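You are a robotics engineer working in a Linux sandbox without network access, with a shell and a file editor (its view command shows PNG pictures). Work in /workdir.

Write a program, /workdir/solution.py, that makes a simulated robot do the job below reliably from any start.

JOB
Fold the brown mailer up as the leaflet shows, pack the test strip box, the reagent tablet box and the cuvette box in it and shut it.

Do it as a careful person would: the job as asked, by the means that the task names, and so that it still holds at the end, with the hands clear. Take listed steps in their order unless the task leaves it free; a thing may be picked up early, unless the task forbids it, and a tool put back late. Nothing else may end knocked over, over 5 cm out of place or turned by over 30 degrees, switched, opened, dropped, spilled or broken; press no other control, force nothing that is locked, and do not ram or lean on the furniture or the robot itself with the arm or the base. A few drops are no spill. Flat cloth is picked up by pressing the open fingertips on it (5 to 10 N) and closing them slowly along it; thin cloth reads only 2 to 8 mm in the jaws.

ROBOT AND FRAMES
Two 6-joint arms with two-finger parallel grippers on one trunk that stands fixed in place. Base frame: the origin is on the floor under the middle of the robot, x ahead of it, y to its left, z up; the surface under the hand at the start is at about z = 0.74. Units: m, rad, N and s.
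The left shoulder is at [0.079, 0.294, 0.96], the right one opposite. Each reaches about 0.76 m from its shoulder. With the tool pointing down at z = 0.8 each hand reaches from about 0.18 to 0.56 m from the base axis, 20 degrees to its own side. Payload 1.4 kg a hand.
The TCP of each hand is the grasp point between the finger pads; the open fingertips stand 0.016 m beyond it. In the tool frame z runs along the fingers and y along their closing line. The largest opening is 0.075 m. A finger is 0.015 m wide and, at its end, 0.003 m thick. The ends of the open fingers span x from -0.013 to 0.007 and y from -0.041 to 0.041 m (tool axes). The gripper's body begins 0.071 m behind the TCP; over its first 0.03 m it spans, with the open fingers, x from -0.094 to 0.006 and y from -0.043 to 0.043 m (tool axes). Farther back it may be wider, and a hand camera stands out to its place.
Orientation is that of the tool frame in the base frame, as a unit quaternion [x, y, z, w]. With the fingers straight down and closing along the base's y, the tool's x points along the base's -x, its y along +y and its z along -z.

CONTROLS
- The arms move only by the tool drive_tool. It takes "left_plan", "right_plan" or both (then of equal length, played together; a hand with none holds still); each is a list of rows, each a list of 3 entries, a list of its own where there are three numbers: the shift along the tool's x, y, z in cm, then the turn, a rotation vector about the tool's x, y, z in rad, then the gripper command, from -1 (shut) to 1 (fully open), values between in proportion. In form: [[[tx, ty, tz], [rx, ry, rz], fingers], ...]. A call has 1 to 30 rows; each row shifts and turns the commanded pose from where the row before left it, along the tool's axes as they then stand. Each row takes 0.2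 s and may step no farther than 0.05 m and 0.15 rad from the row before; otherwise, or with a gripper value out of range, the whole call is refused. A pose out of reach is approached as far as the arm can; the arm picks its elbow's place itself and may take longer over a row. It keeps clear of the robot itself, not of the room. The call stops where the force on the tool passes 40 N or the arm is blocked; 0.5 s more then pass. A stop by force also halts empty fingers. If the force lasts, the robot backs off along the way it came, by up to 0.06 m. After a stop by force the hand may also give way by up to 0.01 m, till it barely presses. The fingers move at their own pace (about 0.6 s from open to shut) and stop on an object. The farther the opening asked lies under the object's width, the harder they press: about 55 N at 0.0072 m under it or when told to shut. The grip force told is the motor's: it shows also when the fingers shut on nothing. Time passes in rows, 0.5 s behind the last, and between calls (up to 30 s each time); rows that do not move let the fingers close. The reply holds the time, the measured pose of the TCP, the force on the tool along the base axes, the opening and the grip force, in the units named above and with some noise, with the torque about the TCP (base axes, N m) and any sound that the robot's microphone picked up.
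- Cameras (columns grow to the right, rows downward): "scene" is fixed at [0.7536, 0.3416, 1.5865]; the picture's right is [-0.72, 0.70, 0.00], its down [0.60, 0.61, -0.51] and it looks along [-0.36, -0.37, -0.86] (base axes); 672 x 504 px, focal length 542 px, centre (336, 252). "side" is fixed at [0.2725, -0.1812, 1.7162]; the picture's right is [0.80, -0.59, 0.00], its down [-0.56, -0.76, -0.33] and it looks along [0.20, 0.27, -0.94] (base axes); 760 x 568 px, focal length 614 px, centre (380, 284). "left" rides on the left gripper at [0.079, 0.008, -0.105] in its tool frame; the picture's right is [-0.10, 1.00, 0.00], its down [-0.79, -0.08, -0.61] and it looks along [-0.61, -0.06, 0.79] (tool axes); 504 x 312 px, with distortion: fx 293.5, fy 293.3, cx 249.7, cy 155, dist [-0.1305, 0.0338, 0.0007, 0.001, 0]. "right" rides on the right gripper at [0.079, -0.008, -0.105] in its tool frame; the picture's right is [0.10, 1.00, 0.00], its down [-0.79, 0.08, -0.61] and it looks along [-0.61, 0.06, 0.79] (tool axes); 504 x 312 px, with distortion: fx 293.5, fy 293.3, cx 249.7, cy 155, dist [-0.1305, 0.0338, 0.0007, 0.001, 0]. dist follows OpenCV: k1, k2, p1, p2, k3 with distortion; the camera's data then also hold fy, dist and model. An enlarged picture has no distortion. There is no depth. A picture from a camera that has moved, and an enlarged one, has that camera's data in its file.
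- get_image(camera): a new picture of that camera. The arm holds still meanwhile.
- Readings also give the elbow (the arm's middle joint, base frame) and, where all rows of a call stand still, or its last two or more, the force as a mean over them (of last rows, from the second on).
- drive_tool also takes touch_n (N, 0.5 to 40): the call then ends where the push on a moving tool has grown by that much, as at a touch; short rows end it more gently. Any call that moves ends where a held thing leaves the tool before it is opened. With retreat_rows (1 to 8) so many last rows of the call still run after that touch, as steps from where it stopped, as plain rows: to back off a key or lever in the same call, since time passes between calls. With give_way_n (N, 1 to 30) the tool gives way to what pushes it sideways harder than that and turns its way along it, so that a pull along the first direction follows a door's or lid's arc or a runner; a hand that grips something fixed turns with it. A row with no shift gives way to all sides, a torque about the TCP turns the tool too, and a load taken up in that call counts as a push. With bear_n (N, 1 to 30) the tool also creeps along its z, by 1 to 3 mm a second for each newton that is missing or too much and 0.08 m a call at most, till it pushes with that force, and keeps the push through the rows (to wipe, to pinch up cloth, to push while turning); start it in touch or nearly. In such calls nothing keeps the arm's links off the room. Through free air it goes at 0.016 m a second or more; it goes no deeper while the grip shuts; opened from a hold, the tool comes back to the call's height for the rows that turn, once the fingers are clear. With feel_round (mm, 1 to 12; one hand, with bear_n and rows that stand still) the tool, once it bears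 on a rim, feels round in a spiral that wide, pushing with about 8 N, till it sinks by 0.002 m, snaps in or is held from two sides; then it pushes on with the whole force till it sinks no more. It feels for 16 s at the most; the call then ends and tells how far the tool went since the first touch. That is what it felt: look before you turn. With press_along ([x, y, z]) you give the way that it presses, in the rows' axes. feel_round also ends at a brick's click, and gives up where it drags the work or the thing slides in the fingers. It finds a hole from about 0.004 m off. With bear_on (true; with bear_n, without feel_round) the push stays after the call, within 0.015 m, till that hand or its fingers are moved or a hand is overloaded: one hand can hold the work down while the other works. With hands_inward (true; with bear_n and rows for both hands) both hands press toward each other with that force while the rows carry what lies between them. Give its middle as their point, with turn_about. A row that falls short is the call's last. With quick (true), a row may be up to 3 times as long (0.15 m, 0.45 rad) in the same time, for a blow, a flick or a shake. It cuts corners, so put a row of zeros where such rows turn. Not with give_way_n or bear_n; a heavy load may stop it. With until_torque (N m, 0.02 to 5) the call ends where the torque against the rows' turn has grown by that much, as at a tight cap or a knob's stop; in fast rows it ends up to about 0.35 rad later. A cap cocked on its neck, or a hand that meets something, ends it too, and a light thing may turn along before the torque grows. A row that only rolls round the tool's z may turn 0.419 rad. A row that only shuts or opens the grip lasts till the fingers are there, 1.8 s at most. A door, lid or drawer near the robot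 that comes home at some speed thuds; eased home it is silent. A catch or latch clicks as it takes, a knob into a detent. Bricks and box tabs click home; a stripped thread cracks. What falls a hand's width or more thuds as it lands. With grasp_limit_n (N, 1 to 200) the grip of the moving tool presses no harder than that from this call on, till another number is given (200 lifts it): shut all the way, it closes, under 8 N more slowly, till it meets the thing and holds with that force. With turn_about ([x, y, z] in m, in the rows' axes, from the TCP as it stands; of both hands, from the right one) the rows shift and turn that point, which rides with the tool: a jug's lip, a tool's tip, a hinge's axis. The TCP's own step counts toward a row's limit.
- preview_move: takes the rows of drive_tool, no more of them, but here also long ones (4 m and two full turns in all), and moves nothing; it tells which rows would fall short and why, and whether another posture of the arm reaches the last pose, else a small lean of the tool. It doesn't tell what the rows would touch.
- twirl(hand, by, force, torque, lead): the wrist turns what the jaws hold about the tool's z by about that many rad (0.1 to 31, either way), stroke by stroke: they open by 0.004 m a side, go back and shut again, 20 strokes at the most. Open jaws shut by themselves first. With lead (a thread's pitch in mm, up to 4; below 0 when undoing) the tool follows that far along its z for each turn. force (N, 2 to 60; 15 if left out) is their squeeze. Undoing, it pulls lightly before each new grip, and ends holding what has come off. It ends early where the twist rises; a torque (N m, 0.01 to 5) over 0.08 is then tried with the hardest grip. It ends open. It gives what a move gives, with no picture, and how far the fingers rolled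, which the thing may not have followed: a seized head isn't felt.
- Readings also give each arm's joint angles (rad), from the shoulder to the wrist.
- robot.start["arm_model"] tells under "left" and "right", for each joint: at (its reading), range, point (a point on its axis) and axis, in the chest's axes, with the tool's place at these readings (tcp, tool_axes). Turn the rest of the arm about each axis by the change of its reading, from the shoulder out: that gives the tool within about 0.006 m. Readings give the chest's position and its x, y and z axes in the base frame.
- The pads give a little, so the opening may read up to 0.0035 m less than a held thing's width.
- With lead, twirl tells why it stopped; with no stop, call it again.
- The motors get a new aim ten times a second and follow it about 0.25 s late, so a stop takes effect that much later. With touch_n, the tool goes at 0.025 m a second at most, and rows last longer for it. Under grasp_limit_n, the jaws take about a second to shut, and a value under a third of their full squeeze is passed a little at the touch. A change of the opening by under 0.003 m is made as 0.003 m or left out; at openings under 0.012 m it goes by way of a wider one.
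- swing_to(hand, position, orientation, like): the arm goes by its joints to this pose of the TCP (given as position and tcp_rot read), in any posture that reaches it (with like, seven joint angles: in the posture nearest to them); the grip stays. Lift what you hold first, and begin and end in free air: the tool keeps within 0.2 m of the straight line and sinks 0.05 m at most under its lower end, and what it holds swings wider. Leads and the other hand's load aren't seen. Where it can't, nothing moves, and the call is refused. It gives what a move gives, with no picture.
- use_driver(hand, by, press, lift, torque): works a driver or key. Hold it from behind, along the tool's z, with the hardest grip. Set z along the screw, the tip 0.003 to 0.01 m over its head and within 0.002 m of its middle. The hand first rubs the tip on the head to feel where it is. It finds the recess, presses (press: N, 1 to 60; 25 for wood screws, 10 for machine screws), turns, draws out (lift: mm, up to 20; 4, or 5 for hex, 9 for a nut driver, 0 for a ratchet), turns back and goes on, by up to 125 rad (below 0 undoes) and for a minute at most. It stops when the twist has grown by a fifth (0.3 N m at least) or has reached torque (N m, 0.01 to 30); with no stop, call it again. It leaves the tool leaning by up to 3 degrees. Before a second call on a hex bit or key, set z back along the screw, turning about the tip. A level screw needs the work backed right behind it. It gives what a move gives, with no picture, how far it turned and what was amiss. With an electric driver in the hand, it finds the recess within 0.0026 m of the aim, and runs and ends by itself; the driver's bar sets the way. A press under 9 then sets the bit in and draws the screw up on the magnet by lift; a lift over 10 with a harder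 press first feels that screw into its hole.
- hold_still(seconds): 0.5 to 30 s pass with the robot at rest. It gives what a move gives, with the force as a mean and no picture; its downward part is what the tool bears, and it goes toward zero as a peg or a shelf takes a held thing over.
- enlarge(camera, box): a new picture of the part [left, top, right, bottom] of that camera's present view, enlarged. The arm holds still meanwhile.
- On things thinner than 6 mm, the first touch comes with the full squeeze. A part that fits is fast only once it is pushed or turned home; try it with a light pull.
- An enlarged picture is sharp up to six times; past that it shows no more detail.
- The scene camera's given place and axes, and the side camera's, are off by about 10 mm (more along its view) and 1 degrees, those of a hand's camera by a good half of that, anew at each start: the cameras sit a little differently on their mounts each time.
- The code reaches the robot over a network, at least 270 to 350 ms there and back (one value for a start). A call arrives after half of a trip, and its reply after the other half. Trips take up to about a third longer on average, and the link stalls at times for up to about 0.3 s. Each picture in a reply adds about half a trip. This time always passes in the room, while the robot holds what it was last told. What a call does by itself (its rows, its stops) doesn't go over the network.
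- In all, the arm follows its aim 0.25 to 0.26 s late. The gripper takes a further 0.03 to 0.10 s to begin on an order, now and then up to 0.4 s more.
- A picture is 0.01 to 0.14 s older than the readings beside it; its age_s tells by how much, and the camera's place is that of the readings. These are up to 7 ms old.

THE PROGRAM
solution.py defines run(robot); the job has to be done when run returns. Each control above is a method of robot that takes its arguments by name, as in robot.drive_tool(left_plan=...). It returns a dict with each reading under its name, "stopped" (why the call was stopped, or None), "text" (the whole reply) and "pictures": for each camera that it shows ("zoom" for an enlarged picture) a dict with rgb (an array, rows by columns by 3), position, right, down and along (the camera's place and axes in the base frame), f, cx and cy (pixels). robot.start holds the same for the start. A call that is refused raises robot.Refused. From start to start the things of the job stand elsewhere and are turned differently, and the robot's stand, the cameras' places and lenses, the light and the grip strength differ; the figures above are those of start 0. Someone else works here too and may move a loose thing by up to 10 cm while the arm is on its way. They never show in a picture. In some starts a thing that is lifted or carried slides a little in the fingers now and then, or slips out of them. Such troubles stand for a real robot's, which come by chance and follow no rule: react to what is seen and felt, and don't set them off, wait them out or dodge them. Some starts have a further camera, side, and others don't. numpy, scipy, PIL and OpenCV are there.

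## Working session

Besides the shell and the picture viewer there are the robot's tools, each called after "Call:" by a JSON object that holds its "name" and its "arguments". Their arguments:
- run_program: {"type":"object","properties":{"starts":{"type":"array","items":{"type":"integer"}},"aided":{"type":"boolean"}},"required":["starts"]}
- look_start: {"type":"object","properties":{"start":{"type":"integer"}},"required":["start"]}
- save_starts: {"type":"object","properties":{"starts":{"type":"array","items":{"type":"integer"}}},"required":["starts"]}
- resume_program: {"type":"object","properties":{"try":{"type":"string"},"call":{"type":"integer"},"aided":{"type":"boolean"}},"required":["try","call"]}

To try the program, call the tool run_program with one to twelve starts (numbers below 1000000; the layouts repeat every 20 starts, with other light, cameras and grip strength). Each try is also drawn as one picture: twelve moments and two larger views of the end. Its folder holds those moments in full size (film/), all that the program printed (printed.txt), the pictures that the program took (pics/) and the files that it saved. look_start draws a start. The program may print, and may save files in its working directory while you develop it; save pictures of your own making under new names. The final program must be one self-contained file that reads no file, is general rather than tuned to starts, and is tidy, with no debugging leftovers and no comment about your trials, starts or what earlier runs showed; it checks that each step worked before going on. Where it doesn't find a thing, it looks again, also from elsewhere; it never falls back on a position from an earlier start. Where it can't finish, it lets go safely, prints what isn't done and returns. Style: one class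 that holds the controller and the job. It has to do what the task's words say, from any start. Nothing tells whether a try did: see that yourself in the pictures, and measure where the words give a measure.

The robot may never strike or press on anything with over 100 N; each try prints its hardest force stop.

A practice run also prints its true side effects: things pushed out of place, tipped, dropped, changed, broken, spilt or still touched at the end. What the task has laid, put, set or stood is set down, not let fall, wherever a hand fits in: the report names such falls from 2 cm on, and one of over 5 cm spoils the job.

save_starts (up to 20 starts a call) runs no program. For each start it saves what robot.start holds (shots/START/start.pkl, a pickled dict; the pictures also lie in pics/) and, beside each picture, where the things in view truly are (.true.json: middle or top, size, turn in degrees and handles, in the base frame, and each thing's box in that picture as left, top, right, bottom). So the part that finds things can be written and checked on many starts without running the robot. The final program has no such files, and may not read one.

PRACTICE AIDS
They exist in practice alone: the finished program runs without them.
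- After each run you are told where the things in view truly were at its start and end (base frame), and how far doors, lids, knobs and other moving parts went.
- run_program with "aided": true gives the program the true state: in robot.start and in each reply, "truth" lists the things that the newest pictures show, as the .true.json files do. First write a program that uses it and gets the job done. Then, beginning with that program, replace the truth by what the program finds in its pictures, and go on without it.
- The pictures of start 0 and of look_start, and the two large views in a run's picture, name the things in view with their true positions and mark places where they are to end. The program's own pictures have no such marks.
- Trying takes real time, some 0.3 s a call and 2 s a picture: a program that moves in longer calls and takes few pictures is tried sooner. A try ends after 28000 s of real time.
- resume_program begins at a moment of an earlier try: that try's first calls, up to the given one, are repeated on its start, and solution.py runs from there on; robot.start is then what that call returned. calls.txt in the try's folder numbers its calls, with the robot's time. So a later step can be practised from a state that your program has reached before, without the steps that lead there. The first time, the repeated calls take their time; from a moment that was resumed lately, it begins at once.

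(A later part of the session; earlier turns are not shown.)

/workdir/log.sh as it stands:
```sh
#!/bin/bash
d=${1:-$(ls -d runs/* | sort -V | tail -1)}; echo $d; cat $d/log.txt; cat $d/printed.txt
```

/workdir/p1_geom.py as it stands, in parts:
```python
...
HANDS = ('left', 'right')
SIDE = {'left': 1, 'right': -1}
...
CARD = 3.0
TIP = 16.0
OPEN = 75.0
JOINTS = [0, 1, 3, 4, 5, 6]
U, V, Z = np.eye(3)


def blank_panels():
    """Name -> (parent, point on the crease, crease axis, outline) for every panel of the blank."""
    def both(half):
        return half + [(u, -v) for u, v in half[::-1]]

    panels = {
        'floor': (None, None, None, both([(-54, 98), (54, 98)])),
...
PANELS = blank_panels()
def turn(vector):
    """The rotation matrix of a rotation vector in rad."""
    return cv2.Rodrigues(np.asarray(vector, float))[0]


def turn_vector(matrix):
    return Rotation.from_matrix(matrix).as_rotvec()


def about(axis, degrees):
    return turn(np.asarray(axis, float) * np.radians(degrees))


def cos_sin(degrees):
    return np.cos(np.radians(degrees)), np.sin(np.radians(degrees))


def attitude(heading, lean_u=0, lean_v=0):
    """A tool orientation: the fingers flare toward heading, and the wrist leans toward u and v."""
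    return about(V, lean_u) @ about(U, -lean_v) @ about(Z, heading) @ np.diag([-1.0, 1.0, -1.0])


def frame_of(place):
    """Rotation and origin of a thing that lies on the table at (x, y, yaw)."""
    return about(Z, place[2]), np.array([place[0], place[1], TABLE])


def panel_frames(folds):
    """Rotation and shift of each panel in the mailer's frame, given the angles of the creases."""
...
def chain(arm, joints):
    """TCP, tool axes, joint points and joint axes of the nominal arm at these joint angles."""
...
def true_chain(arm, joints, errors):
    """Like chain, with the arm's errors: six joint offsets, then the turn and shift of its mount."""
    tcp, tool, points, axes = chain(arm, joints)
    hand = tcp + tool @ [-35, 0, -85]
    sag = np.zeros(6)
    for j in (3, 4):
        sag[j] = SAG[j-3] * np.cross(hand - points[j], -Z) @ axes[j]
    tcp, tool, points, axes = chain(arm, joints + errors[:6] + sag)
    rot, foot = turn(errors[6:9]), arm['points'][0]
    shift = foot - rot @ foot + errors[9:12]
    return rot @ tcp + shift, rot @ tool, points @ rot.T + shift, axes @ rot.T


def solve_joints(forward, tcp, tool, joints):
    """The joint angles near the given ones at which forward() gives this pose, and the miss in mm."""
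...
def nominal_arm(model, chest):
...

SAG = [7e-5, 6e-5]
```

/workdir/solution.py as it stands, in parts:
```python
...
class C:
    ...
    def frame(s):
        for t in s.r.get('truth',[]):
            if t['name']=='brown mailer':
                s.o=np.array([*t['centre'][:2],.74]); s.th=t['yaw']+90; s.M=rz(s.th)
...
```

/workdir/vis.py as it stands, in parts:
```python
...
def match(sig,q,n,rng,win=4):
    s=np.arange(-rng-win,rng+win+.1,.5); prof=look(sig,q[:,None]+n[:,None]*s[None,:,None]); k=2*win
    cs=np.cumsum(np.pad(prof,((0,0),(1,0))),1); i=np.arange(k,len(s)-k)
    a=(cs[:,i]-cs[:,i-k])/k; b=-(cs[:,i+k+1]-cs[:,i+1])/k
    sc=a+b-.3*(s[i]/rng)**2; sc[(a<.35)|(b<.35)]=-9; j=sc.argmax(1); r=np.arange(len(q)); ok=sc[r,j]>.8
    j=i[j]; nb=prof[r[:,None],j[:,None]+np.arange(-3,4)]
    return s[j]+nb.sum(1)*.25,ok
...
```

```bash
cd /workdir
cat > p2_vision.py <<'EOF'


def rim_samples(spacing=4.0):
    """For each panel, points along the top and bottom of its outline and the outline's direction."""
    samples = {}
    for name, panel in PANELS.items():
        corners = np.array(panel[3], float)
        points, ways = [], []
        for a, b in zip(corners, np.roll(corners, -1, 0)):
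            length = np.linalg.norm(b - a)
            count = max(1, round(length / spacing))
            for k in range(count):
                for z in (0, CARD):
                    points.append([*(a + (b - a) * (k + 0.5) / count), z])
                    ways.append([*((b - a) / length), 0])
        solid = np.array([[*corner, z] for corner in corners for z in (0, CARD)])
        samples[name] = np.array(points), np.array(ways), solid
    return samples


RIMS = rim_samples()


def to_pixels(view, points):
    """Pixels of points that are given in the camera's own axes."""
    xy = points[:, :2] / np.maximum(points[:, 2:], 1e-3)
    if view.get('dist') is not None:
        k1, k2, p1, p2 = view['dist'][:4]
        r2 = np.minimum((xy ** 2).sum(1, keepdims=True), 1.6)
        x, y = xy[:, :1], xy[:, 1:]
        xy = xy * (1 + k1 * r2 + k2 * r2 * r2) + np.c_[2 * p1 * x * y + p2 * (r2 + 2 * x * x),
                                                       p1 * (r2 + 2 * y * y) + 2 * p2 * x * y]
    return xy * [view['f'], view.get('fy', view['f'])] + [view['cx'], view['cy']]


def project(view, points):
    return to_pixels(view, (np.atleast_2d(points) - view['eye']) @ view['rot'].T)


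def nudged(view, change):
    """The view with its camera turned about a point in front of it, and shifted."""
    rot = turn(change[:3]) @ view['rot']
    pivot = view['eye'] + view['depth'] * view['rot'][2]
    return {**view, 'rot': rot, 'eye': pivot - rot.T @ (view['depth'] * Z + change[3:])}


def sample(image, pixels):
    pixels = pixels.astype(np.float32)
    return cv2.remap(image, pixels[..., 0], pixels[..., 1], cv2.INTER_LINEAR, borderMode=cv2.BORDER_CONSTANT)


def own_fingers(rgb):
    """Where a hand camera's picture shows the dark gripper it rides on."""
    light = cv2.GaussianBlur(rgb.max(2).astype(np.float32), (0, 0), 1)
    dark = (light < 0.22 * np.percentile(light, 85)).astype(np.uint8)
    dark[:100] = 0
    dark[-3:] = 1
    labels = cv2.connectedComponents(dark)[1]
    return cv2.dilate((labels == labels[-1, 0]).astype(np.uint8), np.ones((7, 7))) > 0


def brownness(rgb):
    """1 on brown card, -1 on the blue table and about 0 on grey things, in light and in shadow."""
    smooth = cv2.GaussianBlur(rgb.astype(np.float32), (0, 0), 0.7)
    red, blue, light = smooth[..., 0], smooth[..., 2], smooth.mean(2)
    hue = (red - blue) / (red + blue + 12)
    lit = light > 0.8 * np.percentile(light, 60)
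    card, table = hue[lit & (hue > 0.08)], hue[lit & (hue < -0.08)]
    high = np.median(card) if len(card) > 200 else 0.22
    low = np.median(table) if len(table) > 200 else -0.22
    return np.clip((hue - (high + low) / 2) / (0.3 * (high - low)), -1, 1).astype(np.float32)


def placed_frames(place, folds):
    rot, origin = frame_of(place)
    return {name: (rot @ r, rot @ t + origin) for name, (r, t) in panel_frames(folds).items()}


def silhouette(view, frames):
    """The mailer's outline in a view: panel numbers, points in their panels, pixels, outward normals."""
    height, width = view['rgb'].shape[:2]
    mask = np.zeros((height * 4, width * 4), np.uint8)
    parts = []
    for number, (name, (points, ways, solid)) in enumerate(RIMS.items()):
        rot = view['rot'] @ frames[name][0]
        shift = view['rot'] @ (frames[name][1] - view['eye'])
        seen = points @ rot.T + shift
        hull = np.r_[seen, solid @ rot.T + shift]
        hull = hull[hull[:, 2] > 15]
        if len(hull) > 2:
            corners = np.clip((to_pixels(view, hull) + 0.5) * 4, -2e4, 2e4).astype(np.int32)
            cv2.fillConvexPoly(mask, cv2.convexHull(corners), 1)
        parts.append((np.full(len(points), number), points, seen, seen + 0.5 * ways @ rot.T))
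    numbers, points, seen, ahead = map(np.concatenate, zip(*parts))
    pixels = to_pixels(view, seen)
    along = to_pixels(view, ahead) - pixels
    normals = along[:, ::-1] * [1, -1] / (np.linalg.norm(along, axis=1, keepdims=True) + 1e-9)

    def covered(distance):
        return sample(mask, ((pixels + normals * distance + 0.5) * 4 - 0.5)[None])[0] > 0

    normals[covered(2) & ~covered(-2)] *= -1
    keep = (seen[:, 2] > 20) & (pixels > 5).all(1) & (pixels < [width - 6, height - 6]).all(1)
    keep &= ~covered(0.7) & ~covered(3) & ~covered(5) & covered(-2) & covered(-5)
    return numbers[keep], points[keep], pixels[keep], normals[keep]


def card_edges(brown, pixels, normals, reach):
    """How far along each normal the card gives way to the table, and where it clearly does."""
    steps = np.arange(-reach - 4, reach + 4.1, 0.5)
    profile = sample(brown, pixels[:, None] + normals[:, None] * steps[None, :, None])
    sums = np.cumsum(np.pad(profile, ((0, 0), (1, 0))), 1)
    at, rows = np.arange(8, len(steps) - 8), np.arange(len(pixels))
    inside, outside = (sums[:, at] - sums[:, at - 8]) / 8, (sums[:, at + 1] - sums[:, at + 9]) / 8
    score = np.where((inside > 0.35) & (outside > 0.35), inside + outside - 0.3 * (steps[at] / reach) ** 2, -9)
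    best = score.argmax(1)
    near = profile[rows[:, None], at[best][:, None] + np.arange(-3, 4)]
    return steps[at[best]] + 0.25 * near.sum(1), score[rows, best] > 0.8


def fit_mailer(views, place, folds, place_doubt, fold_doubts=None, camera_doubt=(0.2, 0.7), reach=30):
    """Moves the mailer, its creases and the cameras, each within its doubt, till the outline fits."""
    names = list(fold_doubts or {})
    doubt = np.r_[place_doubt, [fold_doubts[name] for name in names],
                  np.tile(np.repeat([np.radians(camera_doubt[0]), camera_doubt[1]], 3), len(views))]
    first = 3 + len(names)

    def state(z):
        x = z * doubt
        bent = {**folds, **{name: folds.get(name, 0) + x[3 + k] for k, name in enumerate(names)}}
        return place + x[:3], bent, [nudged(view, x[first + 6 * k:][:6]) for k, view in enumerate(views)]

    def misses(z):
        where, bent, cameras = state(z)
        rots, shifts = map(np.array, zip(*placed_frames(where, bent).values()))
        return np.concatenate([
            ((project(camera, np.einsum('nij,nj->ni', rots[numbers], points) + shifts[numbers]) - found)
             * normals).sum(1) for camera, (numbers, points, found, normals) in zip(cameras, matches)])

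    z = np.zeros(len(doubt))
    for span in [s for s in (48, 36, 24, 16, 10, 6) if s <= reach * 1.2] + [4, 3, 3]:
        where, bent, cameras = state(z)
        frames, matches, expected = placed_frames(where, bent), [], []
        for camera in cameras:
            numbers, points, pixels, normals = silhouette(camera, frames)
            if len(pixels):
                offset, clear = card_edges(camera['brown'], pixels, normals, span)
                expected.append(numbers[~sample(camera['hidden'], pixels[None])[0].astype(bool)])
            else:
                offset, clear = np.zeros(0), np.zeros(0, bool)
            matches.append((numbers[clear], points[clear], (pixels + normals * offset[:, None])[clear],
                            normals[clear]))
        if sum(len(match[0]) for match in matches) < 12:
            return None
        miss = misses(z)
        slope = np.stack([(misses(z + 1e-3 * e) - miss) / 1e-3 for e in np.eye(len(z))], 1)
        for k in range(5):
            scale = max(span / (3 + 1.5 * k), 0.7)
            weight = 0.25 / (scale ** 2 + miss ** 2)
            information = slope.T @ (slope * weight[:, None]) + np.eye(len(z))
            step = -np.linalg.solve(information, slope.T @ (weight * miss) + z)
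            z, miss = z + step, miss + slope @ step
    where, bent, cameras = state(z)
    good = np.concatenate([match[0] for match in matches])[np.abs(miss) < 1.5]
    return {'place': where, 'folds': bent, 'views': cameras,
            'spread': np.linalg.inv(information) * np.outer(doubt, doubt),
            'found': dict(zip(PANELS, np.bincount(good, minlength=len(PANELS)))),
            'expected': dict(zip(PANELS, np.bincount(np.concatenate(expected), minlength=len(PANELS)))),
            'count': len(good)}


def fingertip_pixel(light, guess):
    """The end of the dark finger that points up near this pixel."""
    col, row = np.round(guess).astype(int)
    window = cv2.resize(light[row - 30:row + 30, col - 28:col + 28], None, fx=4, fy=4,
                        interpolation=cv2.INTER_CUBIC)
    dark = window < (np.percentile(window, 5) + np.median(window[:100])) / 2
    _, labels, stats, _ = cv2.connectedComponentsWithStats(dark.astype(np.uint8))
    finger = labels == 1 + stats[1:, cv2.CC_STAT_AREA].argmax()
    top = min(np.argmax(finger.sum(1) >= 8), len(finger) - 13)
    return np.array([(np.flatnonzero(finger[top + 12]).mean() + 0.5) / 4 + col - 28.5, top / 4 + row - 30.5])
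EOF
python3 - <<'EOF'
s=open('p1_geom.py').read()
s=s.replace("\n\nSAG = [7e-5, 6e-5]\n","")
s=s.replace("U, V, Z = np.eye(3)\n","""U, V, Z = np.eye(3)

# An arm's errors: joint offsets, turn and shift of its mount, turn and shift of its camera (rad, mm).
USUAL_ERRORS = np.r_[0, 0.018, 0, 0, 0, 0, 0, -0.0165, 0, 0, 0, -2.5, np.zeros(6)]
ERROR_SPREAD = np.r_[0.015, 0.008, 0.006, 0.06, 0.06, 0.05, 0.006, 0.006, 0.004, 18, 12, 3, [0.008] * 3, [4] * 3]
WRIST_SAG = (7e-5, 6e-5)  # rad per mm that the hand's weight hangs off the two wrist joints
JOINT_STIFFNESS = np.array([80, 80, 80, 20, 20, 20]) * 1000.0  # N mm per rad
FINGER_ENDS = np.array([[5.1, 39.8, 15.5], [5.1, -39.8, 15.5]])  # as the hand's camera sees them
""").replace("SAG[j-3]","WRIST_SAG[j - 3]")
open('p1_geom.py','w').write(s)
EOF
cat > p3_ctrl.py <<'EOF'


class Trouble(Exception):
    """A step of the job could not be done."""


class MailerPacker:
    """The controller of both arms, and the job."""

    def __init__(self, robot):
        self.robot = robot
        self.reading = robot.start
        chest = np.array(robot.start['chest position'])
        self.arms = {hand: nominal_arm(robot.start['arm_model'][hand], chest) for hand in HANDS}
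        self.errors = {hand: USUAL_ERRORS.copy() for hand in HANDS}
        self.aim = {hand: self.read_pose(hand) for hand in HANDS}
        self.opening = {hand: self.gap(hand) for hand in HANDS}
        self.place = None
        self.folds = {}

    # ---- Where the hands are

    def read_pose(self, hand):
        return (np.array(self.reading[hand + '_position']) * 1000,
                Rotation.from_quat(self.reading[hand + '_tcp_rot']).as_matrix())

    def gap(self, hand):
        return self.reading[hand + '_finger_gap'] * 1000

    def joints(self, hand):
        coarse = np.array(self.reading[hand + '_joint angles'])[JOINTS]
        return solve_joints(lambda q: chain(self.arms[hand], q), *self.read_pose(hand), coarse)[0]

    def pose(self, hand, place=None):
        """Where the middle between the fingertips truly is, and the attitude, in the mailer's frame."""
        tcp, tool = true_chain(self.arms[hand], self.joints(hand), self.errors[hand])[:2]
        rot, origin = frame_of(self.place if place is None else place)
        return rot.T @ (tcp + TIP * tool[:, 2] - origin), rot.T @ tool

    def force(self, hand):
        return frame_of(self.place)[0].T @ self.reading[hand + '_wrist_force']

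    # ---- Moving

    def command_for(self, hand, tip, tool, push, joints, place):
        """The pose to command, and its joints, so that the fingertips stand at tip and exert push."""
        arm, errors = self.arms[hand], self.errors[hand]
        rot, origin = frame_of(place)
        tip, tool = rot @ tip + origin, rot @ tool
        joints = solve_joints(lambda q: true_chain(arm, q, errors), tip - TIP * tool[:, 2], tool, joints)[0]
        points, axes = true_chain(arm, joints, errors)[2:]
        give = np.cross(axes, tip - points) @ (rot @ push) / JOINT_STIFFNESS
        return chain(arm, joints + give)[:2], joints

    def move(self, left=None, right=None, step=45, spin=8, place=None, **options):
        """Drives each hand through its stations, both in step with each other; tells if all went.

        A station is (tip, attitude[, opening[, push]]). step and spin limit a row, in mm and degrees.
        """
        place = self.place if place is None else place
        ways = {hand: [] if way is None else way if isinstance(way, list) else [way]
                for hand, way in zip(HANDS, (left, right))}
        joints = {hand: self.joints(hand) for hand in HANDS}
        rows, trail = {hand: [] for hand in HANDS}, {hand: [self.aim[hand]] for hand in HANDS}
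        for k in range(max(map(len, ways.values()))):
            ends = dict(self.aim)
            for hand in HANDS:
                if k < len(ways[hand]):
                    tip, tool, opening, push = (*ways[hand][k], None, None)[:4]
                    push = np.zeros(3) if push is None else np.array(push, float)
                    ends[hand], joints[hand] = self.command_for(hand, np.array(tip, float), tool, push,
                                                                joints[hand], place)
                    self.opening[hand] = self.opening[hand] if opening is None else opening
            shifts = {h: ends[h][0] + TIP * ends[h][1][:, 2] - self.aim[h][0] - TIP * self.aim[h][1][:, 2]
                      for h in HANDS}
            turns = {h: turn_vector(self.aim[h][1].T @ ends[h][1]) for h in HANDS}
            count = int(np.ceil(max(0.5, *(np.linalg.norm(shifts[h]) / step for h in HANDS),
                                    *(np.degrees(np.linalg.norm(turns[h])) / spin for h in HANDS))))
            for hand in HANDS:
                for _ in range(count):
                    tcp, tool = self.aim[hand]
                    turned = tool @ turn(turns[hand] / count)
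                    shift = shifts[hand] / count + TIP * (tool[:, 2] - turned[:, 2])
                    rows[hand].append([(tool.T @ shift / 10).tolist(), (turns[hand] / count).tolist(),
                                       float(np.clip(2 * self.opening[hand] / OPEN - 1, -1, 1))])
                    self.aim[hand] = tcp + shift, turned
                    trail[hand].append(self.aim[hand])
        for k in range(0, len(rows['left']), 30):
            self.reading = self.robot.drive_tool(left_plan=rows['left'][k:k + 30],
                                                 right_plan=rows['right'][k:k + 30], **options)
            if self.reading['stopped'] or 'out of reach' in self.reading['text']:
                for hand in HANDS:
                    if ways[hand] or 'touch_n' not in options:
                        self.aim[hand] = self.read_pose(hand)
                return False
        return True

    # ---- Seeing

    def view_of(self, name, picture):
        """A picture with its camera's true pose and the maps that the fits use."""
        view = {key: picture[key] for key in ('rgb', 'f', 'fy', 'cx', 'cy', 'dist') if key in picture}
        view['rot'] = Rotation.from_matrix([picture['right'], picture['down'], picture['along']]).as_matrix()
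        view['eye'] = np.array(picture['position']) * 1000
        view['brown'] = brownness(view['rgb'])
        view['hidden'] = np.zeros(view['brown'].shape, np.uint8)
        view['depth'] = 900.0
        if name in HANDS:
            tcp, tool = self.read_pose(name)
            view.update(depth=145.0, joints=self.joints(name), gap=self.gap(name),
                        mount=(view['rot'] @ tool, tool.T @ (view['eye'] - tcp)))
            view['rot'], view['eye'] = self.hand_camera(name, view, self.errors[name])
            view['hidden'] = own_fingers(view['rgb']).astype(np.uint8)
            view['brown'][view['hidden'] > 0] = 0
        return view

    def hand_camera(self, hand, view, errors):
        tcp, tool = true_chain(self.arms[hand], view['joints'], errors)[:2]
        return view['mount'][0] @ turn(-errors[12:15]) @ tool.T, tcp + tool @ (view['mount'][1] + errors[15:])

    def look(self, name):
        reply = self.robot.get_image(camera=name)
        self.reading = {**self.reading, **reply}
        return self.view_of(name, reply['pictures'][name])

    def solve_errors(self, shots):
        """Finds both arms' errors and the blank's place from hand pictures fitted to the flat blank."""
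        start = self.place.copy()
        ends = {}
        for hand in HANDS:
            views = [view for name, view, _ in shots if name == hand]
            light = np.percentile([view['rgb'].max(2) for view in views], 70, axis=0).astype(np.float32)
            rot, eye = views[0]['mount']
            ends[hand] = views[0], [fingertip_pixel(light, guess)
                                    for guess in to_pixels(views[0], (FINGER_ENDS - eye) @ rot.T)]

        def state(z):
            return ({hand: USUAL_ERRORS + ERROR_SPREAD * z[18 * k:][:18] for k, hand in enumerate(HANDS)},
                    start + z[36:] * [30, 30, 5])

        def misses(z):
            errors, place = state(z)
            (old_rot, old_origin), (new_rot, new_origin) = frame_of(start), frame_of(place)
            back = old_rot @ new_rot.T
            out = [z]
            for hand, view, weight in shots:
                rot, eye = self.hand_camera(hand, view, errors[hand])
                rot, eye = rot @ back.T, back @ (eye - new_origin) + old_origin
                out.append(weight @ np.r_[turn_vector(view['rot'] @ rot.T),
                                          view['rot'] @ (eye + view['depth'] * rot[2] - view['eye'])
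                                          - view['depth'] * Z])
            for hand, (view, pixels) in ends.items():
                rot, eye = view['mount'][0] @ turn(-errors[hand][12:15]), view['mount'][1] + errors[hand][15:]
                out.append(2 * (to_pixels(view, (FINGER_ENDS - eye) @ rot.T) - pixels).ravel())
            return np.concatenate(out)

        result = least_squares(misses, np.zeros(39), loss='soft_l1', f_scale=2, max_nfev=15)
        self.errors, self.place = state(result.x)
        return result.cost / len(shots)

    def calibrate(self):
        """Looks at the flat blank from several postures to learn where the hands truly are."""
        postures = [(-40, 130, 160, 0, 0, 0), (0, 170, 70, 0, 0, 25), (110, 130, 60, 0, -20, 15),
                    (30, 170, 80, -90, 0, 0), (0, 125, 100, 45, 0, 10), (-50, 125, 70, -20, -12, 0)]
        level = np.array([np.clip(self.place[0], 330, 380), self.place[1], 0])
        shots = []
        for u, v, z, heading, lean_u, lean_v in postures:
            self.move(**{hand: [([u, k * v, z], attitude(k * heading, lean_u, k * lean_v), OPEN)] * 2
                         for hand, k in SIDE.items()}, place=level)
            for hand in HANDS:
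                fit = fit_mailer([self.look(hand)], self.place, {}, [1e-3] * 3, camera_doubt=(4.5, 15), reach=36)
                if fit and fit['count'] > 70:
                    spread = 2 * fit['spread'][3:, 3:] + np.diag([np.radians(0.1) ** 2] * 3 + [0.16] * 3)
                    shots.append((hand, fit['views'][0], np.linalg.cholesky(np.linalg.inv(spread)).T))
        return self.solve_errors(shots), len(shots)
EOF
cat > p4_job.py <<'EOF'
EOF
cat > dev.py <<'EOF'


# ======== development only
import pickle, time, os
np.set_printoptions(precision=1,suppress=True,linewidth=200)
LOG=open('log.txt','w');T0=time.time()
def print(*a): LOG.write(' '.join(map(str,a))+'\n'); LOG.flush()
NM={'front wall':'front','back wall':'back','lid':'lid','tuck flap':'flap'}
for _h in HANDS: NM.update({f'{_h} front ear':f'{_h} front ear',f'{_h} back ear':f'{_h} back ear',f'{_h} outer wall':f'{_h} outer',f'{_h} wall top':f'{_h} top',f'{_h} inner wall':f'{_h} inner',f'{_h} lid wing':f'{_h} wing'})
def short(n): return ''.join(w[0] for w in n.split()) if ' ' in n else n
class Spy:
    def __init__(s,robot,n=0): s.r=robot; s.start=robot.start; s.Refused=robot.Refused; s.n=n; s.truth=robot.start.get('truth',[])
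    def __getattr__(s,k):
        def f(**kw):
            s.n+=1; r=getattr(s.r,k)(**kw)
            if r.get('truth'): s.truth=r['truth']
            return r
        return f
class Dev(MailerPacker):
    def __init__(s,robot,ck=None):
        if ck:
            d=pickle.load(open('/workdir/runs/'+ck,'rb')); s.__dict__.update(d); s.robot=Spy(robot,d['calls']); s.reading={**s.reading,**robot.start}
        else: super().__init__(Spy(robot))
        s.last=''
    def save(s,name):
        d={k:v for k,v in s.__dict__.items() if k!='robot'}; d['calls']=s.robot.n; d['reading']={k:v for k,v in s.reading.items() if k!='pictures'}
        pickle.dump(d,open(name+'.pkl','wb')); print('== checkpoint',name,'call',s.robot.n,'t',s.reading['time'],'real %.0f'%(time.time()-T0))
    def tplace(s):
        for t in s.robot.truth:
            if t['name']=='brown mailer': return np.array([t['centre'][0]*1000,t['centre'][1]*1000,(t['yaw']+90+180)%360-180])
    def tfolds(s): return {NM[t['name'][13:]]:t['now'] for t in s.robot.truth if 'now' in t}
    def sync(s):
        s.place=s.tplace()+s.bias; s.folds.update(s.tfolds())
    def state(s):
        o=''
        for t in s.robot.truth:
            if t['name']=='brown mailer' and s.place is not None:
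                d=s.tplace()+getattr(s,'bias',0)-s.place; o+=f"M{(about(Z,-s.place[2])@[d[0],d[1],0])[:2].round()} {d[2]:.0f}deg"+(f" tilt{t['tilt']} z{t['centre'][2]*1000-741.5:.0f}" if t['tilt'] else '')+' '
        return o+' '.join(f'{short(k)}={v:.1f}' for k,v in sorted(s.tfolds().items()) if abs(v)>.7)
    def move(s,left=None,right=None,tag='',**kw):
        ok=super().move(left,right,**kw)
        if tag or not ok or 'sound' in s.reading['text']: s.log(tag,{h:(w[-1] if isinstance(w,list) else w) for h,w in zip(HANDS,(left,right)) if w is not None},kw.get('place'))
        return ok
    def log(s,tag='',hands={},place=None):
        o=f"{tag} #{s.robot.n}"
        for h in hands:
            p=s.pose(h,place)[0]; o+=f" | {h[0]} {p}"+(f" e{p-hands[h][0]}" if isinstance(hands,dict) else '')+f" F{s.force(h).round()} g{s.gap(h):.1f}"
        ex=[l for l in s.reading['text'].split('\n') if not (l.startswith(('left_','right_','time','chest','stops so')) or 'joints allow' in l)]
        st=s.state(); print(o,*[e[:130] for e in ex],'\n      '+st if st!=s.last else ''); s.last=st
    def zoom(s,cam='scene',P=(0,0,30),size=300):
        c=s.cams[cam]; rot,o=frame_of(s.place); p=o+rot@P; q=project(c,p)[0]; w=size*c['f']/((p-c['eye'])@c['rot'][2])/2; hh,ww=c['shape']
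        s.robot.enlarge(camera=cam,box=[int(max(0,q[0]-w*4/3)),int(max(0,q[1]-w)),int(min(ww,q[0]+w*4/3)),int(min(hh,q[1]+w))])
        st=s.state()
        if st!=s.last: print('      '+st)
        s.last=st
    def boot(s):
        s.cams={}
        for n in ('scene','side'):
            v=s.view_of(n,s.robot.start['pictures'][n]); v['shape']=v['rgb'].shape[:2]; s.cams[n]={k:v[k] for k in v if k not in('rgb','brown','hidden')}
        s.place=s.tplace(); p=s.place.copy(); print('calib',s.calibrate()); s.bias=s.place-p; print('bias',s.bias)
        for h in HANDS: e=s.errors[h]; print(h,np.degrees(e[:9]),e[9:12],np.degrees(e[12:15]),e[15:])
def pad(p,R,w,d,push=None):
    y=R[:,1]*np.sign(R[:,1]@np.array(d,float)); return (np.array(p,float)-y*w/2,R,w,push)
EOF
cat > build.sh <<'EOF'
#!/bin/bash
cd /workdir; cat p1_geom.py p2_vision.py p3_ctrl.py p4_job.py dev.py ${1:-exp.py} > solution.py; python3 -m py_compile solution.py
EOF
chmod +x build.sh
cat > exp.py <<'EOF'
def run(robot):
    c=Dev(robot); c.boot(); c.save('cal')
    print('files',os.path.exists('/workdir/runs/018_start16/cal.pkl'),os.getcwd())
    print(list(c.robot.get_image(camera='left').keys()))
    data=[]
    def rec(h):
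        q=c.joints(h); qc=solve_joints(lambda j:chain(c.arms[h],j),*c.aim[h],q)[0]; p,R,pts,ax=chain(c.arms[h],q)
        F=np.array(c.reading[h+'_wrist_force']); T=np.array(c.reading[h+'_wrist_torque'])
        data.append((h,qc-q,-(np.cross(ax,p-pts)@F/1000+ax@T)))
    RL=attitude(0,-15,20); RR=attitude(0,0,0)
    PL=np.array([100,190,0.]); PR=np.array([-90,-210,0.])
    c.move((PL+[0,0,20],RL,0),(PR+[0,0,20],RR,0),tag='above')
    for z in (6,4,2,0,-2,-4,-6,-8):
        c.move((PL+[0,0,z],RL,0),(PR+[0,0,z],RR,0),tag=str(z)); rec('left'); rec('right')
    for d in ([10,0,-8],[-10,0,-8],[0,10,-8],[0,-10,-8]):
        c.move((PL+d,RL,0),(PR+d,RR,0),step=5,tag=str(d)); rec('left'); rec('right')
    c.move((PL+[0,0,20],RL,0),(PR+[0,0,20],RR,0),tag='above')
    A=np.array([d[1] for d in data]);B=np.array([d[2] for d in data])
    print('K',(A*B).sum(0)/(A*A).sum(0),'corr',[round(np.corrcoef(A[:,j],B[:,j])[0,1],2) for j in range(6)],np.abs(B).max(0))
    pickle.dump(data,open('k.pkl','wb'))
EOF
./build.sh
```

```text
(no output)
```

Call:
{"name": "run_program", "arguments": {"starts": [16], "aided": true}}

```text
start 16: the program ran to its end; ended at 44 s after 33 calls; force stops 0; side effects: none; picture: runs/019_start16/film.png
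truly, at the start (base frame, m): brown mailer middle [0.356, 0.009, 0.741], turned -85.0 degrees; test strip box middle [0.516, 0.378, 0.748], turned 173.0 degrees; brown mailer inside top [0.36, 0.01, 0.743], turned -85.0 degrees; reagent tablet box middle [0.301, 0.296, 0.749], turned -110.0 degrees; cuvette box middle [0.278, -0.244, 0.748], turned -64.0 degrees; brown mailer right outer wall middle [0.367, -0.119, 0.741], turned to -0.0 degrees (shut 90.0, open 0.0); brown mailer right front ear middle [0.284, -0.117, 0.741], turned to -0.0 degrees (shut 90.0, open 0.0); brown mailer right wall top middle [0.371, -0.153, 0.741], turned to 0.0 degrees (shut 90.0, open 0.0); brown mailer left inner wall middle [0.338, 0.204, 0.741], turned to 0.0 degrees (shut 90.0, open 0.0); brown mailer right inner wall middle [0.374, -0.186, 0.741], turned to 0.0 degrees (shut 90.0, open 0.0); brown mailer front wall middle [0.272, 0.002, 0.741], turned to 0.0 degrees (shut 90.0, open 0.0); brown mailer right back ear middle [0.449, -0.102, 0.741], turned to 0.0 degrees (shut 90.0, open 0.0); brown mailer left wall top middle [0.341, 0.171, 0.741], turned to 0.0 degrees (shut 90.0, open 0.0); brown mailer back wall middle [0.44, 0.017, 0.741], turned to -0.0 degrees (shut 90.0, open 0.0); brown mailer left outer wall middle [0.344, 0.138, 0.741], turned to -0.0 degrees (shut 90.0, open 0.0); brown mailer left back ear middle [0.428, 0.135, 0.741], turned to 0.0 degrees (shut 90.0, open 0.0)
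truly, at the end (base frame, m): brown mailer middle [0.356, 0.009, 0.741], turned -85.0 degrees; test strip box middle [0.516, 0.378, 0.748], turned 173.0 degrees; brown mailer inside top [0.36, 0.01, 0.743], turned -85.0 degrees; reagent tablet box middle [0.301, 0.296, 0.749], turned -110.0 degrees; cuvette box middle [0.242, -0.318, 0.748], turned -64.0 degrees; brown mailer left back ear middle [0.428, 0.135, 0.741], turned to 0.0 degrees (shut 90.0, open 0.0); brown mailer right front ear middle [0.284, -0.117, 0.741], turned to -0.0 degrees (shut 90.0, open 0.0); brown mailer right inner wall middle [0.374, -0.186, 0.741], turned to 0.0 degrees (shut 90.0, open 0.0); brown mailer left inner wall middle [0.338, 0.204, 0.741], turned to 0.0 degrees (shut 90.0, open 0.0); brown mailer left wall top middle [0.341, 0.171, 0.741], turned to 0.0 degrees (shut 90.0, open 0.0); brown mailer right wall top middle [0.371, -0.153, 0.741], turned to 0.0 degrees (shut 90.0, open 0.0); brown mailer left lid wing middle [0.513, 0.133, 0.741], turned to 0.0 degrees (shut 90.0, open 0.0); brown mailer left outer wall middle [0.344, 0.138, 0.741], turned to -0.0 degrees (shut 90.0, open 0.0); brown mailer right outer wall middle [0.367, -0.119, 0.741], turned to -0.0 degrees (shut 90.0, open 0.0); brown mailer left front ear middle [0.262, 0.12, 0.741], turned to -0.0 degrees (shut 90.0, open 0.0); brown mailer right back ear middle [0.449, -0.102, 0.741], turned to 0.0 degrees (shut 90.0, open 0.0)
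truly, parts that move: brown mailer right outer wall turns from 90 (shut) to 0 (open) degrees: -0 at the start, -0 to -0 on the way, -0 at the end; brown mailer right front ear turns from 90 (shut) to 0 (open) degrees: -0 at the start, -0 to -0 on the way, -0 at the end; brown mailer right wall top turns from 90 (shut) to 0 (open) degrees: 0 at the start, 0 to 0 on the way, 0 at the end; brown mailer left inner wall turns from 90 (shut) to 0 (open) degrees: 0 at the start, 0 to 0 on the way, 0 at the end; brown mailer right inner wall turns from 90 (shut) to 0 (open) degrees: 0 at the start, 0 to 0 on the way, 0 at the end; brown mailer front wall turns from 90 (shut) to 0 (open) degrees: 0 at the start, 0 to 0 on the way, 0 at the end; brown mailer right back ear turns from 90 (shut) to 0 (open) degrees: 0 at the start, 0 to 0 on the way, 0 at the end; brown mailer left wall top turns from 90 (shut) to 0 (open) degrees: 0 at the start, 0 to 0 on the way, 0 at the end
```

```bash
cd /workdir && ./log.sh
```

```text
runs/019_start16
calib (np.float64(1.3623603201388637), 12)
bias [-8.5  0.4  0.1]
left [ 0.2  0.9  0.  -0.2  0.  -1.9  0.  -0.9 -0. ] [-8.2  0.3 -1.2] [ 0.3 -0.3  0.1] [ 0.2 -0.7 -6.2]
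right [-0.   1.4  0.2  4.2 -0.6 -1.2 -0.1 -1.  -0. ] [11.6 -0.4 -2. ] [-0.2 -0.7  0.1] [-0.4 -3.4 -0.6]
== checkpoint cal call 18 t 21.7 real 44
files True /workdir/runs/019_start16
['stopped', 'text', 'taken', 'truth', 'pictures']
above #20 | l [100.  189.5  20. ] e[-0.  -0.5 -0. ] F[-5. -1.  1.] g0.0 | r [ -90.7 -210.    19.8] e[-0.7 -0.  -0.2] F[-2. -1.  1.] g0.0 
      M[0. 0.] 0deg 
6 #21 | l [100.5 190.1   6.8] e[0.5 0.1 0.8] F[-0. -0.  2.] g0.0 | r [ -89.4 -210.8    5.9] e[ 0.6 -0.8 -0.1] F[-0. -0.  2.] g0.0 
4 #22 | l [ 99.9 190.2   4.4] e[-0.1  0.2  0.4] F[-0. -1.  1.] g0.0 | r [ -89.9 -210.4    4.2] e[ 0.1 -0.4  0.2] F[-1.  0.  1.] g0.0 
2 #23 | l [ 99.8 190.1   2.6] e[-0.2  0.1  0.6] F[-1.  1.  1.] g0.0 | r [ -90.2 -210.5    2.3] e[-0.2 -0.5  0.3] F[ 1. -1.  2.] g0.0 
0 #24 | l [100.3 189.8   1.3] e[ 0.3 -0.2  1.3] F[-1.  0.  1.] g0.0 | r [ -90.7 -210.2    0.6] e[-0.7 -0.2  0.6] F[-2. -1.  1.] g0.0 
-2 #25 | l [100.1 190.2   0.1] e[0.1 0.2 2.1] F[-3.  1.  6.] g0.0 | r [ -90.7 -210.7   -1. ] e[-0.7 -0.7  1. ] F[-0.  0.  1.] g0.0 
-4 #26 | l [ 99.6 189.3  -0.1] e[-0.4 -0.7  3.9] F[-2.  2.  9.] g0.0 | r [ -90.4 -210.2   -2. ] e[-0.4 -0.2  2. ] F[-2. -1.  7.] g0.0 
-6 #27 | l [ 99.3 189.2  -0.9] e[-0.7 -0.8  5.1] F[ 1.  4. 15.] g0.0 | r [ -90.7 -210.1   -2.4] e[-0.7 -0.1  3.6] F[-2. -1. 13.] g0.0 
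-8 #28 | l [ 99.2 189.1  -1.3] e[-0.8 -0.9  6.7] F[-1.  6. 19.] g0.0 | r [ -90.8 -210.9   -3. ] e[-0.8 -0.9  5. ] F[-1. -1. 20.] g0.0 
[10, 0, -8] #29 | l [ 99.7 189.   -1.8] e[-10.3  -1.    6.2] F[-6.  6. 22.] g0.0 | r [ -89.9 -211.6   -2.6] e[-9.9 -1.6  5.4] F[-2. -1. 16.] g0.0 
[-10, 0, -8] #30 | l [ 98.6 188.7  -0.6] e[ 8.6 -1.3  7.4] F[ 1.  6. 16.] g0.0 | r [ -94.7 -210.2   -3.5] e[ 5.3 -0.2  4.5] F[ 6. -0. 26.] g0.0 
[0, 10, -8] #31 | l [100.6 191.9  -0.8] e[ 0.6 -8.1  7.2] F[-2.  0. 11.] g0.0 | r [ -91.3 -208.8   -3.2] e[-1.3 -8.8  4.8] F[ 1. -4. 25.] g0.0 
[0, -10, -8] #32 | l [ 98.6 187.2  -1.6] e[-1.4  7.2  6.4] F[-4. 12. 27.] g0.0 | r [ -90.8 -212.4   -3.1] e[-0.8  7.6  4.9] F[ 1.  2. 21.] g0.0 
above #33 | l [ 99.3 190.7  19.2] e[-0.7  0.7 -0.8] F[ 4. -1. -2.] g0.0 | r [ -91.  -209.    18.8] e[-1.   1.  -1.2] F[-0. -1. -2.] g0.0 
K [298.1 403.9 204.   17.3  15.7  11.5] corr [np.float64(0.88), np.float64(0.96), np.float64(0.51), np.float64(0.74), np.float64(0.89), np.float64(0.88)] [3.9 8.5 5.2 1.3 0.8 0.2]
```

```bash
cd /workdir && cat > k.py <<'EOF'
import pickle,numpy as np
from p1_geom import *
np.set_printoptions(precision=2,suppress=True,linewidth=200)
d=pickle.load(open('runs/019_start16/cal.pkl','rb')); D=pickle.load(open('runs/019_start16/k.pkl','rb'))
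A=np.array([x[1] for x in D]);B=np.array([x[2] for x in D])
for j in range(6): print(j,np.c_[A[:,j]*1000,B[:,j]][np.argsort(-np.abs(A[:,j]))[:5]].tolist().__repr__()[:0],[(round(a*1000,1),round(b,2)) for a,b in np.c_[A[:,j],B[:,j]][np.argsort(-np.abs(A[:,j]))[:7]].tolist()])
def comp(h,tip,R,K):
    arm=d['arms'][h]; rot,o=frame_of([356,9,5]); t=rot@tip+o; R=rot@R
    q=solve_joints(lambda j:chain(arm,j),t-16*R[:,2],R,arm['at'])[0]; p,_,pts,ax=chain(arm,q); J=np.cross(ax,t-pts)@rot
    return J.T@np.diag(1/np.array(K)/1000)@J
for K in ([300,400,250,17,15,11],[240,240,240,20,20,20]):
    C=comp('left',[-103,30,5],attitude(-90,-15,0),K); print(K,C.ravel(),np.linalg.solve(C,[-16.3,0,-5.4]),np.linalg.solve(C,[-37.4,1.2,-9.6]))
    C=comp('right',[-90,-210,0],attitude(0,0,0),K); print(np.linalg.solve(C,[-.8,-.9,5]),np.linalg.solve(C,[-9.9,-1.6,5.4]),np.linalg.solve(C,[-1.3,-8.8,4.8]))
    C=comp('left',[100,190,0],attitude(0,-15,20),K); print(np.linalg.solve(C,[-.8,-.9,6.7]),np.linalg.solve(C,[-10.3,-1,6.2]),np.linalg.solve(C,[-1.4,7.2,6.4]))
EOF
python3 k.py
```

```text
0  [(12.4, 3.94), (5.5, 1.08), (5.0, 2.33), (4.0, 1.46), (3.8, 1.41), (3.5, 2.1), (3.0, 0.05)]
1  [(19.3, 8.52), (16.9, 6.26), (16.1, 6.27), (13.2, 5.6), (12.6, 5.63), (12.6, 6.41), (12.1, 4.45)]
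2  [(13.9, 5.17), (11.8, 3.14), (10.8, 2.13), (9.6, -0.11), (8.8, 0.77), (8.4, 3.2), (8.2, -0.04)]
3  [(-58.2, -1.04), (-56.6, -1.3), (-45.3, -0.72), (-40.6, -0.69), (-34.3, -0.68), (-26.7, -0.25), (-24.5, -0.03)]
4  [(45.5, 0.76), (37.1, 0.48), (-35.2, -0.52), (23.6, 0.58), (14.2, 0.24), (14.1, 0.12), (10.1, -0.1)]
5  [(-17.9, -0.23), (15.3, 0.2), (10.9, 0.19), (-9.2, -0.08), (8.5, 0.03), (5.0, 0.03), (-4.8, -0.05)]
[300, 400, 250, 17, 15, 11] [ 2.69 -0.61  0.73 -0.61  4.37  0.1   0.73  0.1   0.59] [-5.71 -0.75 -1.93] [-15.09  -1.88   2.75]
[ 1.37 -0.97 19.32] [-0.68 -0.77 18.22] [ 1.64 -3.92 19.46]
[-3.57  5.74 18.01] [-6.31  6.83 21.46] [-4.99 11.26 25.04]
[240, 240, 240, 20, 20, 20] [ 2.2  -0.6   0.61 -0.6   3.94 -0.11  0.61 -0.11  0.69] [-7.28 -1.15 -1.6 ] [-18.13  -2.39   1.69]
[ 0.49 -0.99 14.59] [-1.71 -0.71 14.71] [ 0.91 -4.78 14.91]
[-3.19  3.65 12.72] [-6.29  4.58 16.  ] [-4.38  8.93 17.42]
```

```bash
cd /workdir && sed -i 's/^JOINT_STIFFNESS = .*/JOINT_STIFFNESS = np.array([300, 400, 250, 17, 15, 11]) * 1000.0  # N mm per rad/' p1_geom.py
cat > exp.py <<'EOF'
def low(R,w,d):
    "height of the pad tip middle over the finger's lowest corner"
    y=R[:,1]*np.sign(R[:,1]@np.array(d,float)); return 6*abs(R[2,0])+max(0,-3*y[2])
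def run(robot):
    c=Dev(robot,'019_start16/cal.pkl')
    RR=attitude(60,-20,-30); u=178; E=138.5
    c.move(pad([u,E+5,60],attitude(0,-20,15),25,V),([u,0,40],RR,0))
    c.move(None,[([u,0,8],RR,0),([u,0,4],RR,0),([u,0,3],RR,0,[0,0,-22])],step=10,tag='hold')
    for lu,lean,w,H in ((-20,15,25,4),(-20,15,25,8),(-5,8,50,6),(-20,30,25,6)):
        R=attitude(0,lu,lean); z=low(R,w,V)-1.2
        c.sync()
        c.move([pad([u,E+4,25],R,w,V),pad([u,E+4,z+4],R,w,V)],step=15)
        c.move([pad([u,E+4,z+.5],R,w,V),pad([u,E,z],R,w,V),pad([u,E,z],R,w,V,[0,-H,-1])],step=4,tag='in H=%d'%H)
        top=0
        for a in (5,10,15,20,30,45):
            cs,sn=cos_sin(a); c.move(pad([u,87+51.5*cs,z+51.5*sn],R,w,V,[0,-H*cs,H*sn*-1+2]),tag=str(a),step=8)
            now=c.tfolds()['left wing']; top=max(top,now)
            if now<top-1 or (a>9 and top<2): break
        else: break
        c.move(pad([u,E-10,40],R,w,V))
    c.look('left')
EOF
./build.sh
```

```text
(no output)
```

Call:
{"name": "resume_program", "arguments": {"try": "019_start16", "call": 18, "aided": true}}

```text
start 16: the program ran to its end; ended at 65 s after 28 calls; force stops 0; side effects: kit box lid is still touched; picture: runs/020_start16/film.png
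truly, at the start (base frame, m): brown mailer middle [0.356, 0.009, 0.741], turned -85.0 degrees; test strip box middle [0.516, 0.378, 0.748], turned 173.0 degrees; brown mailer inside top [0.36, 0.01, 0.743], turned -85.0 degrees; reagent tablet box middle [0.301, 0.296, 0.749], turned -110.0 degrees; cuvette box middle [0.278, -0.244, 0.748], turned -64.0 degrees; brown mailer right outer wall middle [0.367, -0.119, 0.741], turned to -0.0 degrees (shut 90.0, open 0.0); brown mailer right front ear middle [0.284, -0.117, 0.741], turned to -0.0 degrees (shut 90.0, open 0.0); brown mailer right wall top middle [0.371, -0.153, 0.741], turned to 0.0 degrees (shut 90.0, open 0.0); brown mailer left inner wall middle [0.338, 0.204, 0.741], turned to 0.0 degrees (shut 90.0, open 0.0); brown mailer right inner wall middle [0.374, -0.186, 0.741], turned to 0.0 degrees (shut 90.0, open 0.0); brown mailer front wall middle [0.272, 0.002, 0.741], turned to 0.0 degrees (shut 90.0, open 0.0); brown mailer right back ear middle [0.449, -0.102, 0.741], turned to 0.0 degrees (shut 90.0, open 0.0); brown mailer left wall top middle [0.341, 0.171, 0.741], turned to 0.0 degrees (shut 90.0, open 0.0); brown mailer back wall middle [0.44, 0.017, 0.741], turned to -0.0 degrees (shut 90.0, open 0.0); brown mailer left outer wall middle [0.344, 0.138, 0.741], turned to -0.0 degrees (shut 90.0, open 0.0); brown mailer left back ear middle [0.428, 0.135, 0.741], turned to 0.0 degrees (shut 90.0, open 0.0)
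truly, at the end (base frame, m): brown mailer middle [0.356, 0.009, 0.742], turned -85.0 degrees; test strip box middle [0.516, 0.378, 0.748], turned 173.0 degrees; brown mailer inside top [0.36, 0.009, 0.743], turned -85.0 degrees; reagent tablet box middle [0.301, 0.296, 0.749], turned -110.0 degrees; cuvette box middle [0.278, -0.244, 0.748], turned -64.0 degrees; brown mailer lid middle [0.523, 0.024, 0.741], turned to 0.0 degrees (shut 90.0, open 0.0); brown mailer left lid wing middle [0.513, 0.133, 0.743], turned to 4.3 degrees (shut 90.0, open 0.0); brown mailer tuck flap middle [0.602, 0.031, 0.741], turned to 0.1 degrees (shut 90.0, open 0.0); brown mailer back wall middle [0.44, 0.017, 0.741], turned to -0.0 degrees (shut 90.0, open 0.0); brown mailer right lid wing middle [0.533, -0.085, 0.741], turned to 0.1 degrees (shut 90.0, open 0.0); brown mailer left back ear middle [0.428, 0.135, 0.742], turned to 0.1 degrees (shut 90.0, open 0.0); brown mailer right back ear middle [0.449, -0.102, 0.742], turned to 0.1 degrees (shut 90.0, open 0.0); brown mailer left outer wall middle [0.344, 0.138, 0.741], turned to 0.0 degrees (shut 90.0, open 0.0); brown mailer left wall top middle [0.341, 0.171, 0.741], turned to -0.0 degrees (shut 90.0, open 0.0); brown mailer left inner wall middle [0.338, 0.204, 0.741], turned to 0.0 degrees (shut 90.0, open 0.0); brown mailer right outer wall middle [0.367, -0.119, 0.742], turned to -0.0 degrees (shut 90.0, open 0.0)
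truly, parts that move: brown mailer right outer wall turns from 90 (shut) to 0 (open) degrees: -0 at the start, -0 to -0 on the way, -0 at the end; brown mailer right front ear turns from 90 (shut) to 0 (open) degrees: -0 at the start, -0 to -0 on the way, -0 at the end; brown mailer right wall top turns from 90 (shut) to 0 (open) degrees: 0 at the start, 0 to 0 on the way, 0 at the end; brown mailer left inner wall turns from 90 (shut) to 0 (open) degrees: 0 at the start, 0 to 0 on the way, 0 at the end; brown mailer right inner wall turns from 90 (shut) to 0 (open) degrees: 0 at the start, 0 to 0 on the way, 0 at the end; brown mailer front wall turns from 90 (shut) to 0 (open) degrees: 0 at the start, 0 to 0 on the way, 0 at the end; brown mailer right back ear turns from 90 (shut) to 0 (open) degrees: 0 at the start, 0 to 0.1 on the way, 0.1 at the end; brown mailer left wall top turns from 90 (shut) to 0 (open) degrees: 0 at the start, 0 to 0 on the way, -0 at the end
```

```bash
cd /workdir && ./log.sh
```

```text
runs/020_start16
hold #20 | r [171.8  -3.4  -2.5] e[-6.2 -3.4 -5.5] F[-2. -2. 20.] g0.0 
      M[0. 0.] 0deg 
in H=4 #22 | l [176.8 123.6   4.9] e[-0.1 -2.8  0.3] F[-5.  4.  2.] g25.2 
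5 #23 | l [179.  115.1  13.3] e[  2.1 -11.1   4.2] F[ 6. -1. -2.] g24.9 
10 #24 | l [180.3 114.3  18.1] e[  3.5 -11.4   4.5] F[ 1. -1. -2.] g24.9 
in H=8 #27 | l [177.1 122.1   5.2] e[ 0.2 -4.4  0.6] F[2. 5. 1.] g25.2 
5 #28 | l [177.2 105.7  15.5] e[  0.3 -20.5   6.4] F[ 2. -1. -1.] g24.9 
10 #29 | l [179.2 102.1  21.9] e[  2.3 -23.5   8.3] F[-4.  1.  0.] g24.9 
in H=6 #32 | l [177.6 110.    3.7] e[-0.1 -3.8  0.5] F[-2.  6.  2.] g50.1 
5 #33 | l [178.  109.9   9.3] e[ 0.3 -3.7  1.6] F[-6.  7.  0.] g50.1 
      M[0. 0.] 0deg lw=6.0
10 #34 | l [177.9 109.4  12.3] e[ 0.2 -3.6  0.2] F[-5.  4. -2.] g50.1 
      M[0. 0.] 0deg lw=9.0
15 #35 | l [177.8 109.3  14.8] e[ 0.1 -2.7 -1.7] F[-1.  4. -2.] g50.1 
      M[0. 0.] 0deg lw=11.5
20 #36 | l [177.8 108.2  18.6] e[ 0.1 -2.4 -2.2] F[-0.  5. -2.] g50.1 
      M[0. 0.] 0deg lw=16.1
30 #37 | l [177.7  95.3  28.4] e[ -0.  -11.5  -0.6] F[ 1.  0. -1.] g49.8 
      M[0. 0.] 0deg lw=3.2
in H=6 #40 | l [175.5 124.6   9. ] e[-0.4 -3.1  0.9] F[2. 4. 1.] g25.2 
      M[0. 0.] 0deg lw=2.4
5 #41 | l [175.6 123.9  13.6] e[-0.3 -3.6  1. ] F[-5.  5.  1.] g25.2 
      M[0. 0.] 0deg lw=7.4
10 #42 | l [175.8 124.1  18.1] e[-0.  -2.8  1. ] F[ 1.  3. -2.] g25.2 
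      M[0. 0.] 0deg lw=12.0
15 #43 | l [175.9 123.4  21. ] e[-0.  -2.6 -0.4] F[-0.  4. -2.] g25.2 
      M[0. 0.] 0deg lw=14.6
20 #44 | l [175.3 113.9  30.5] e[ -0.5 -10.7   4.7] F[ 5. -0. -1.] g24.9 
      M[0. 0.] 0deg lw=4.3
```

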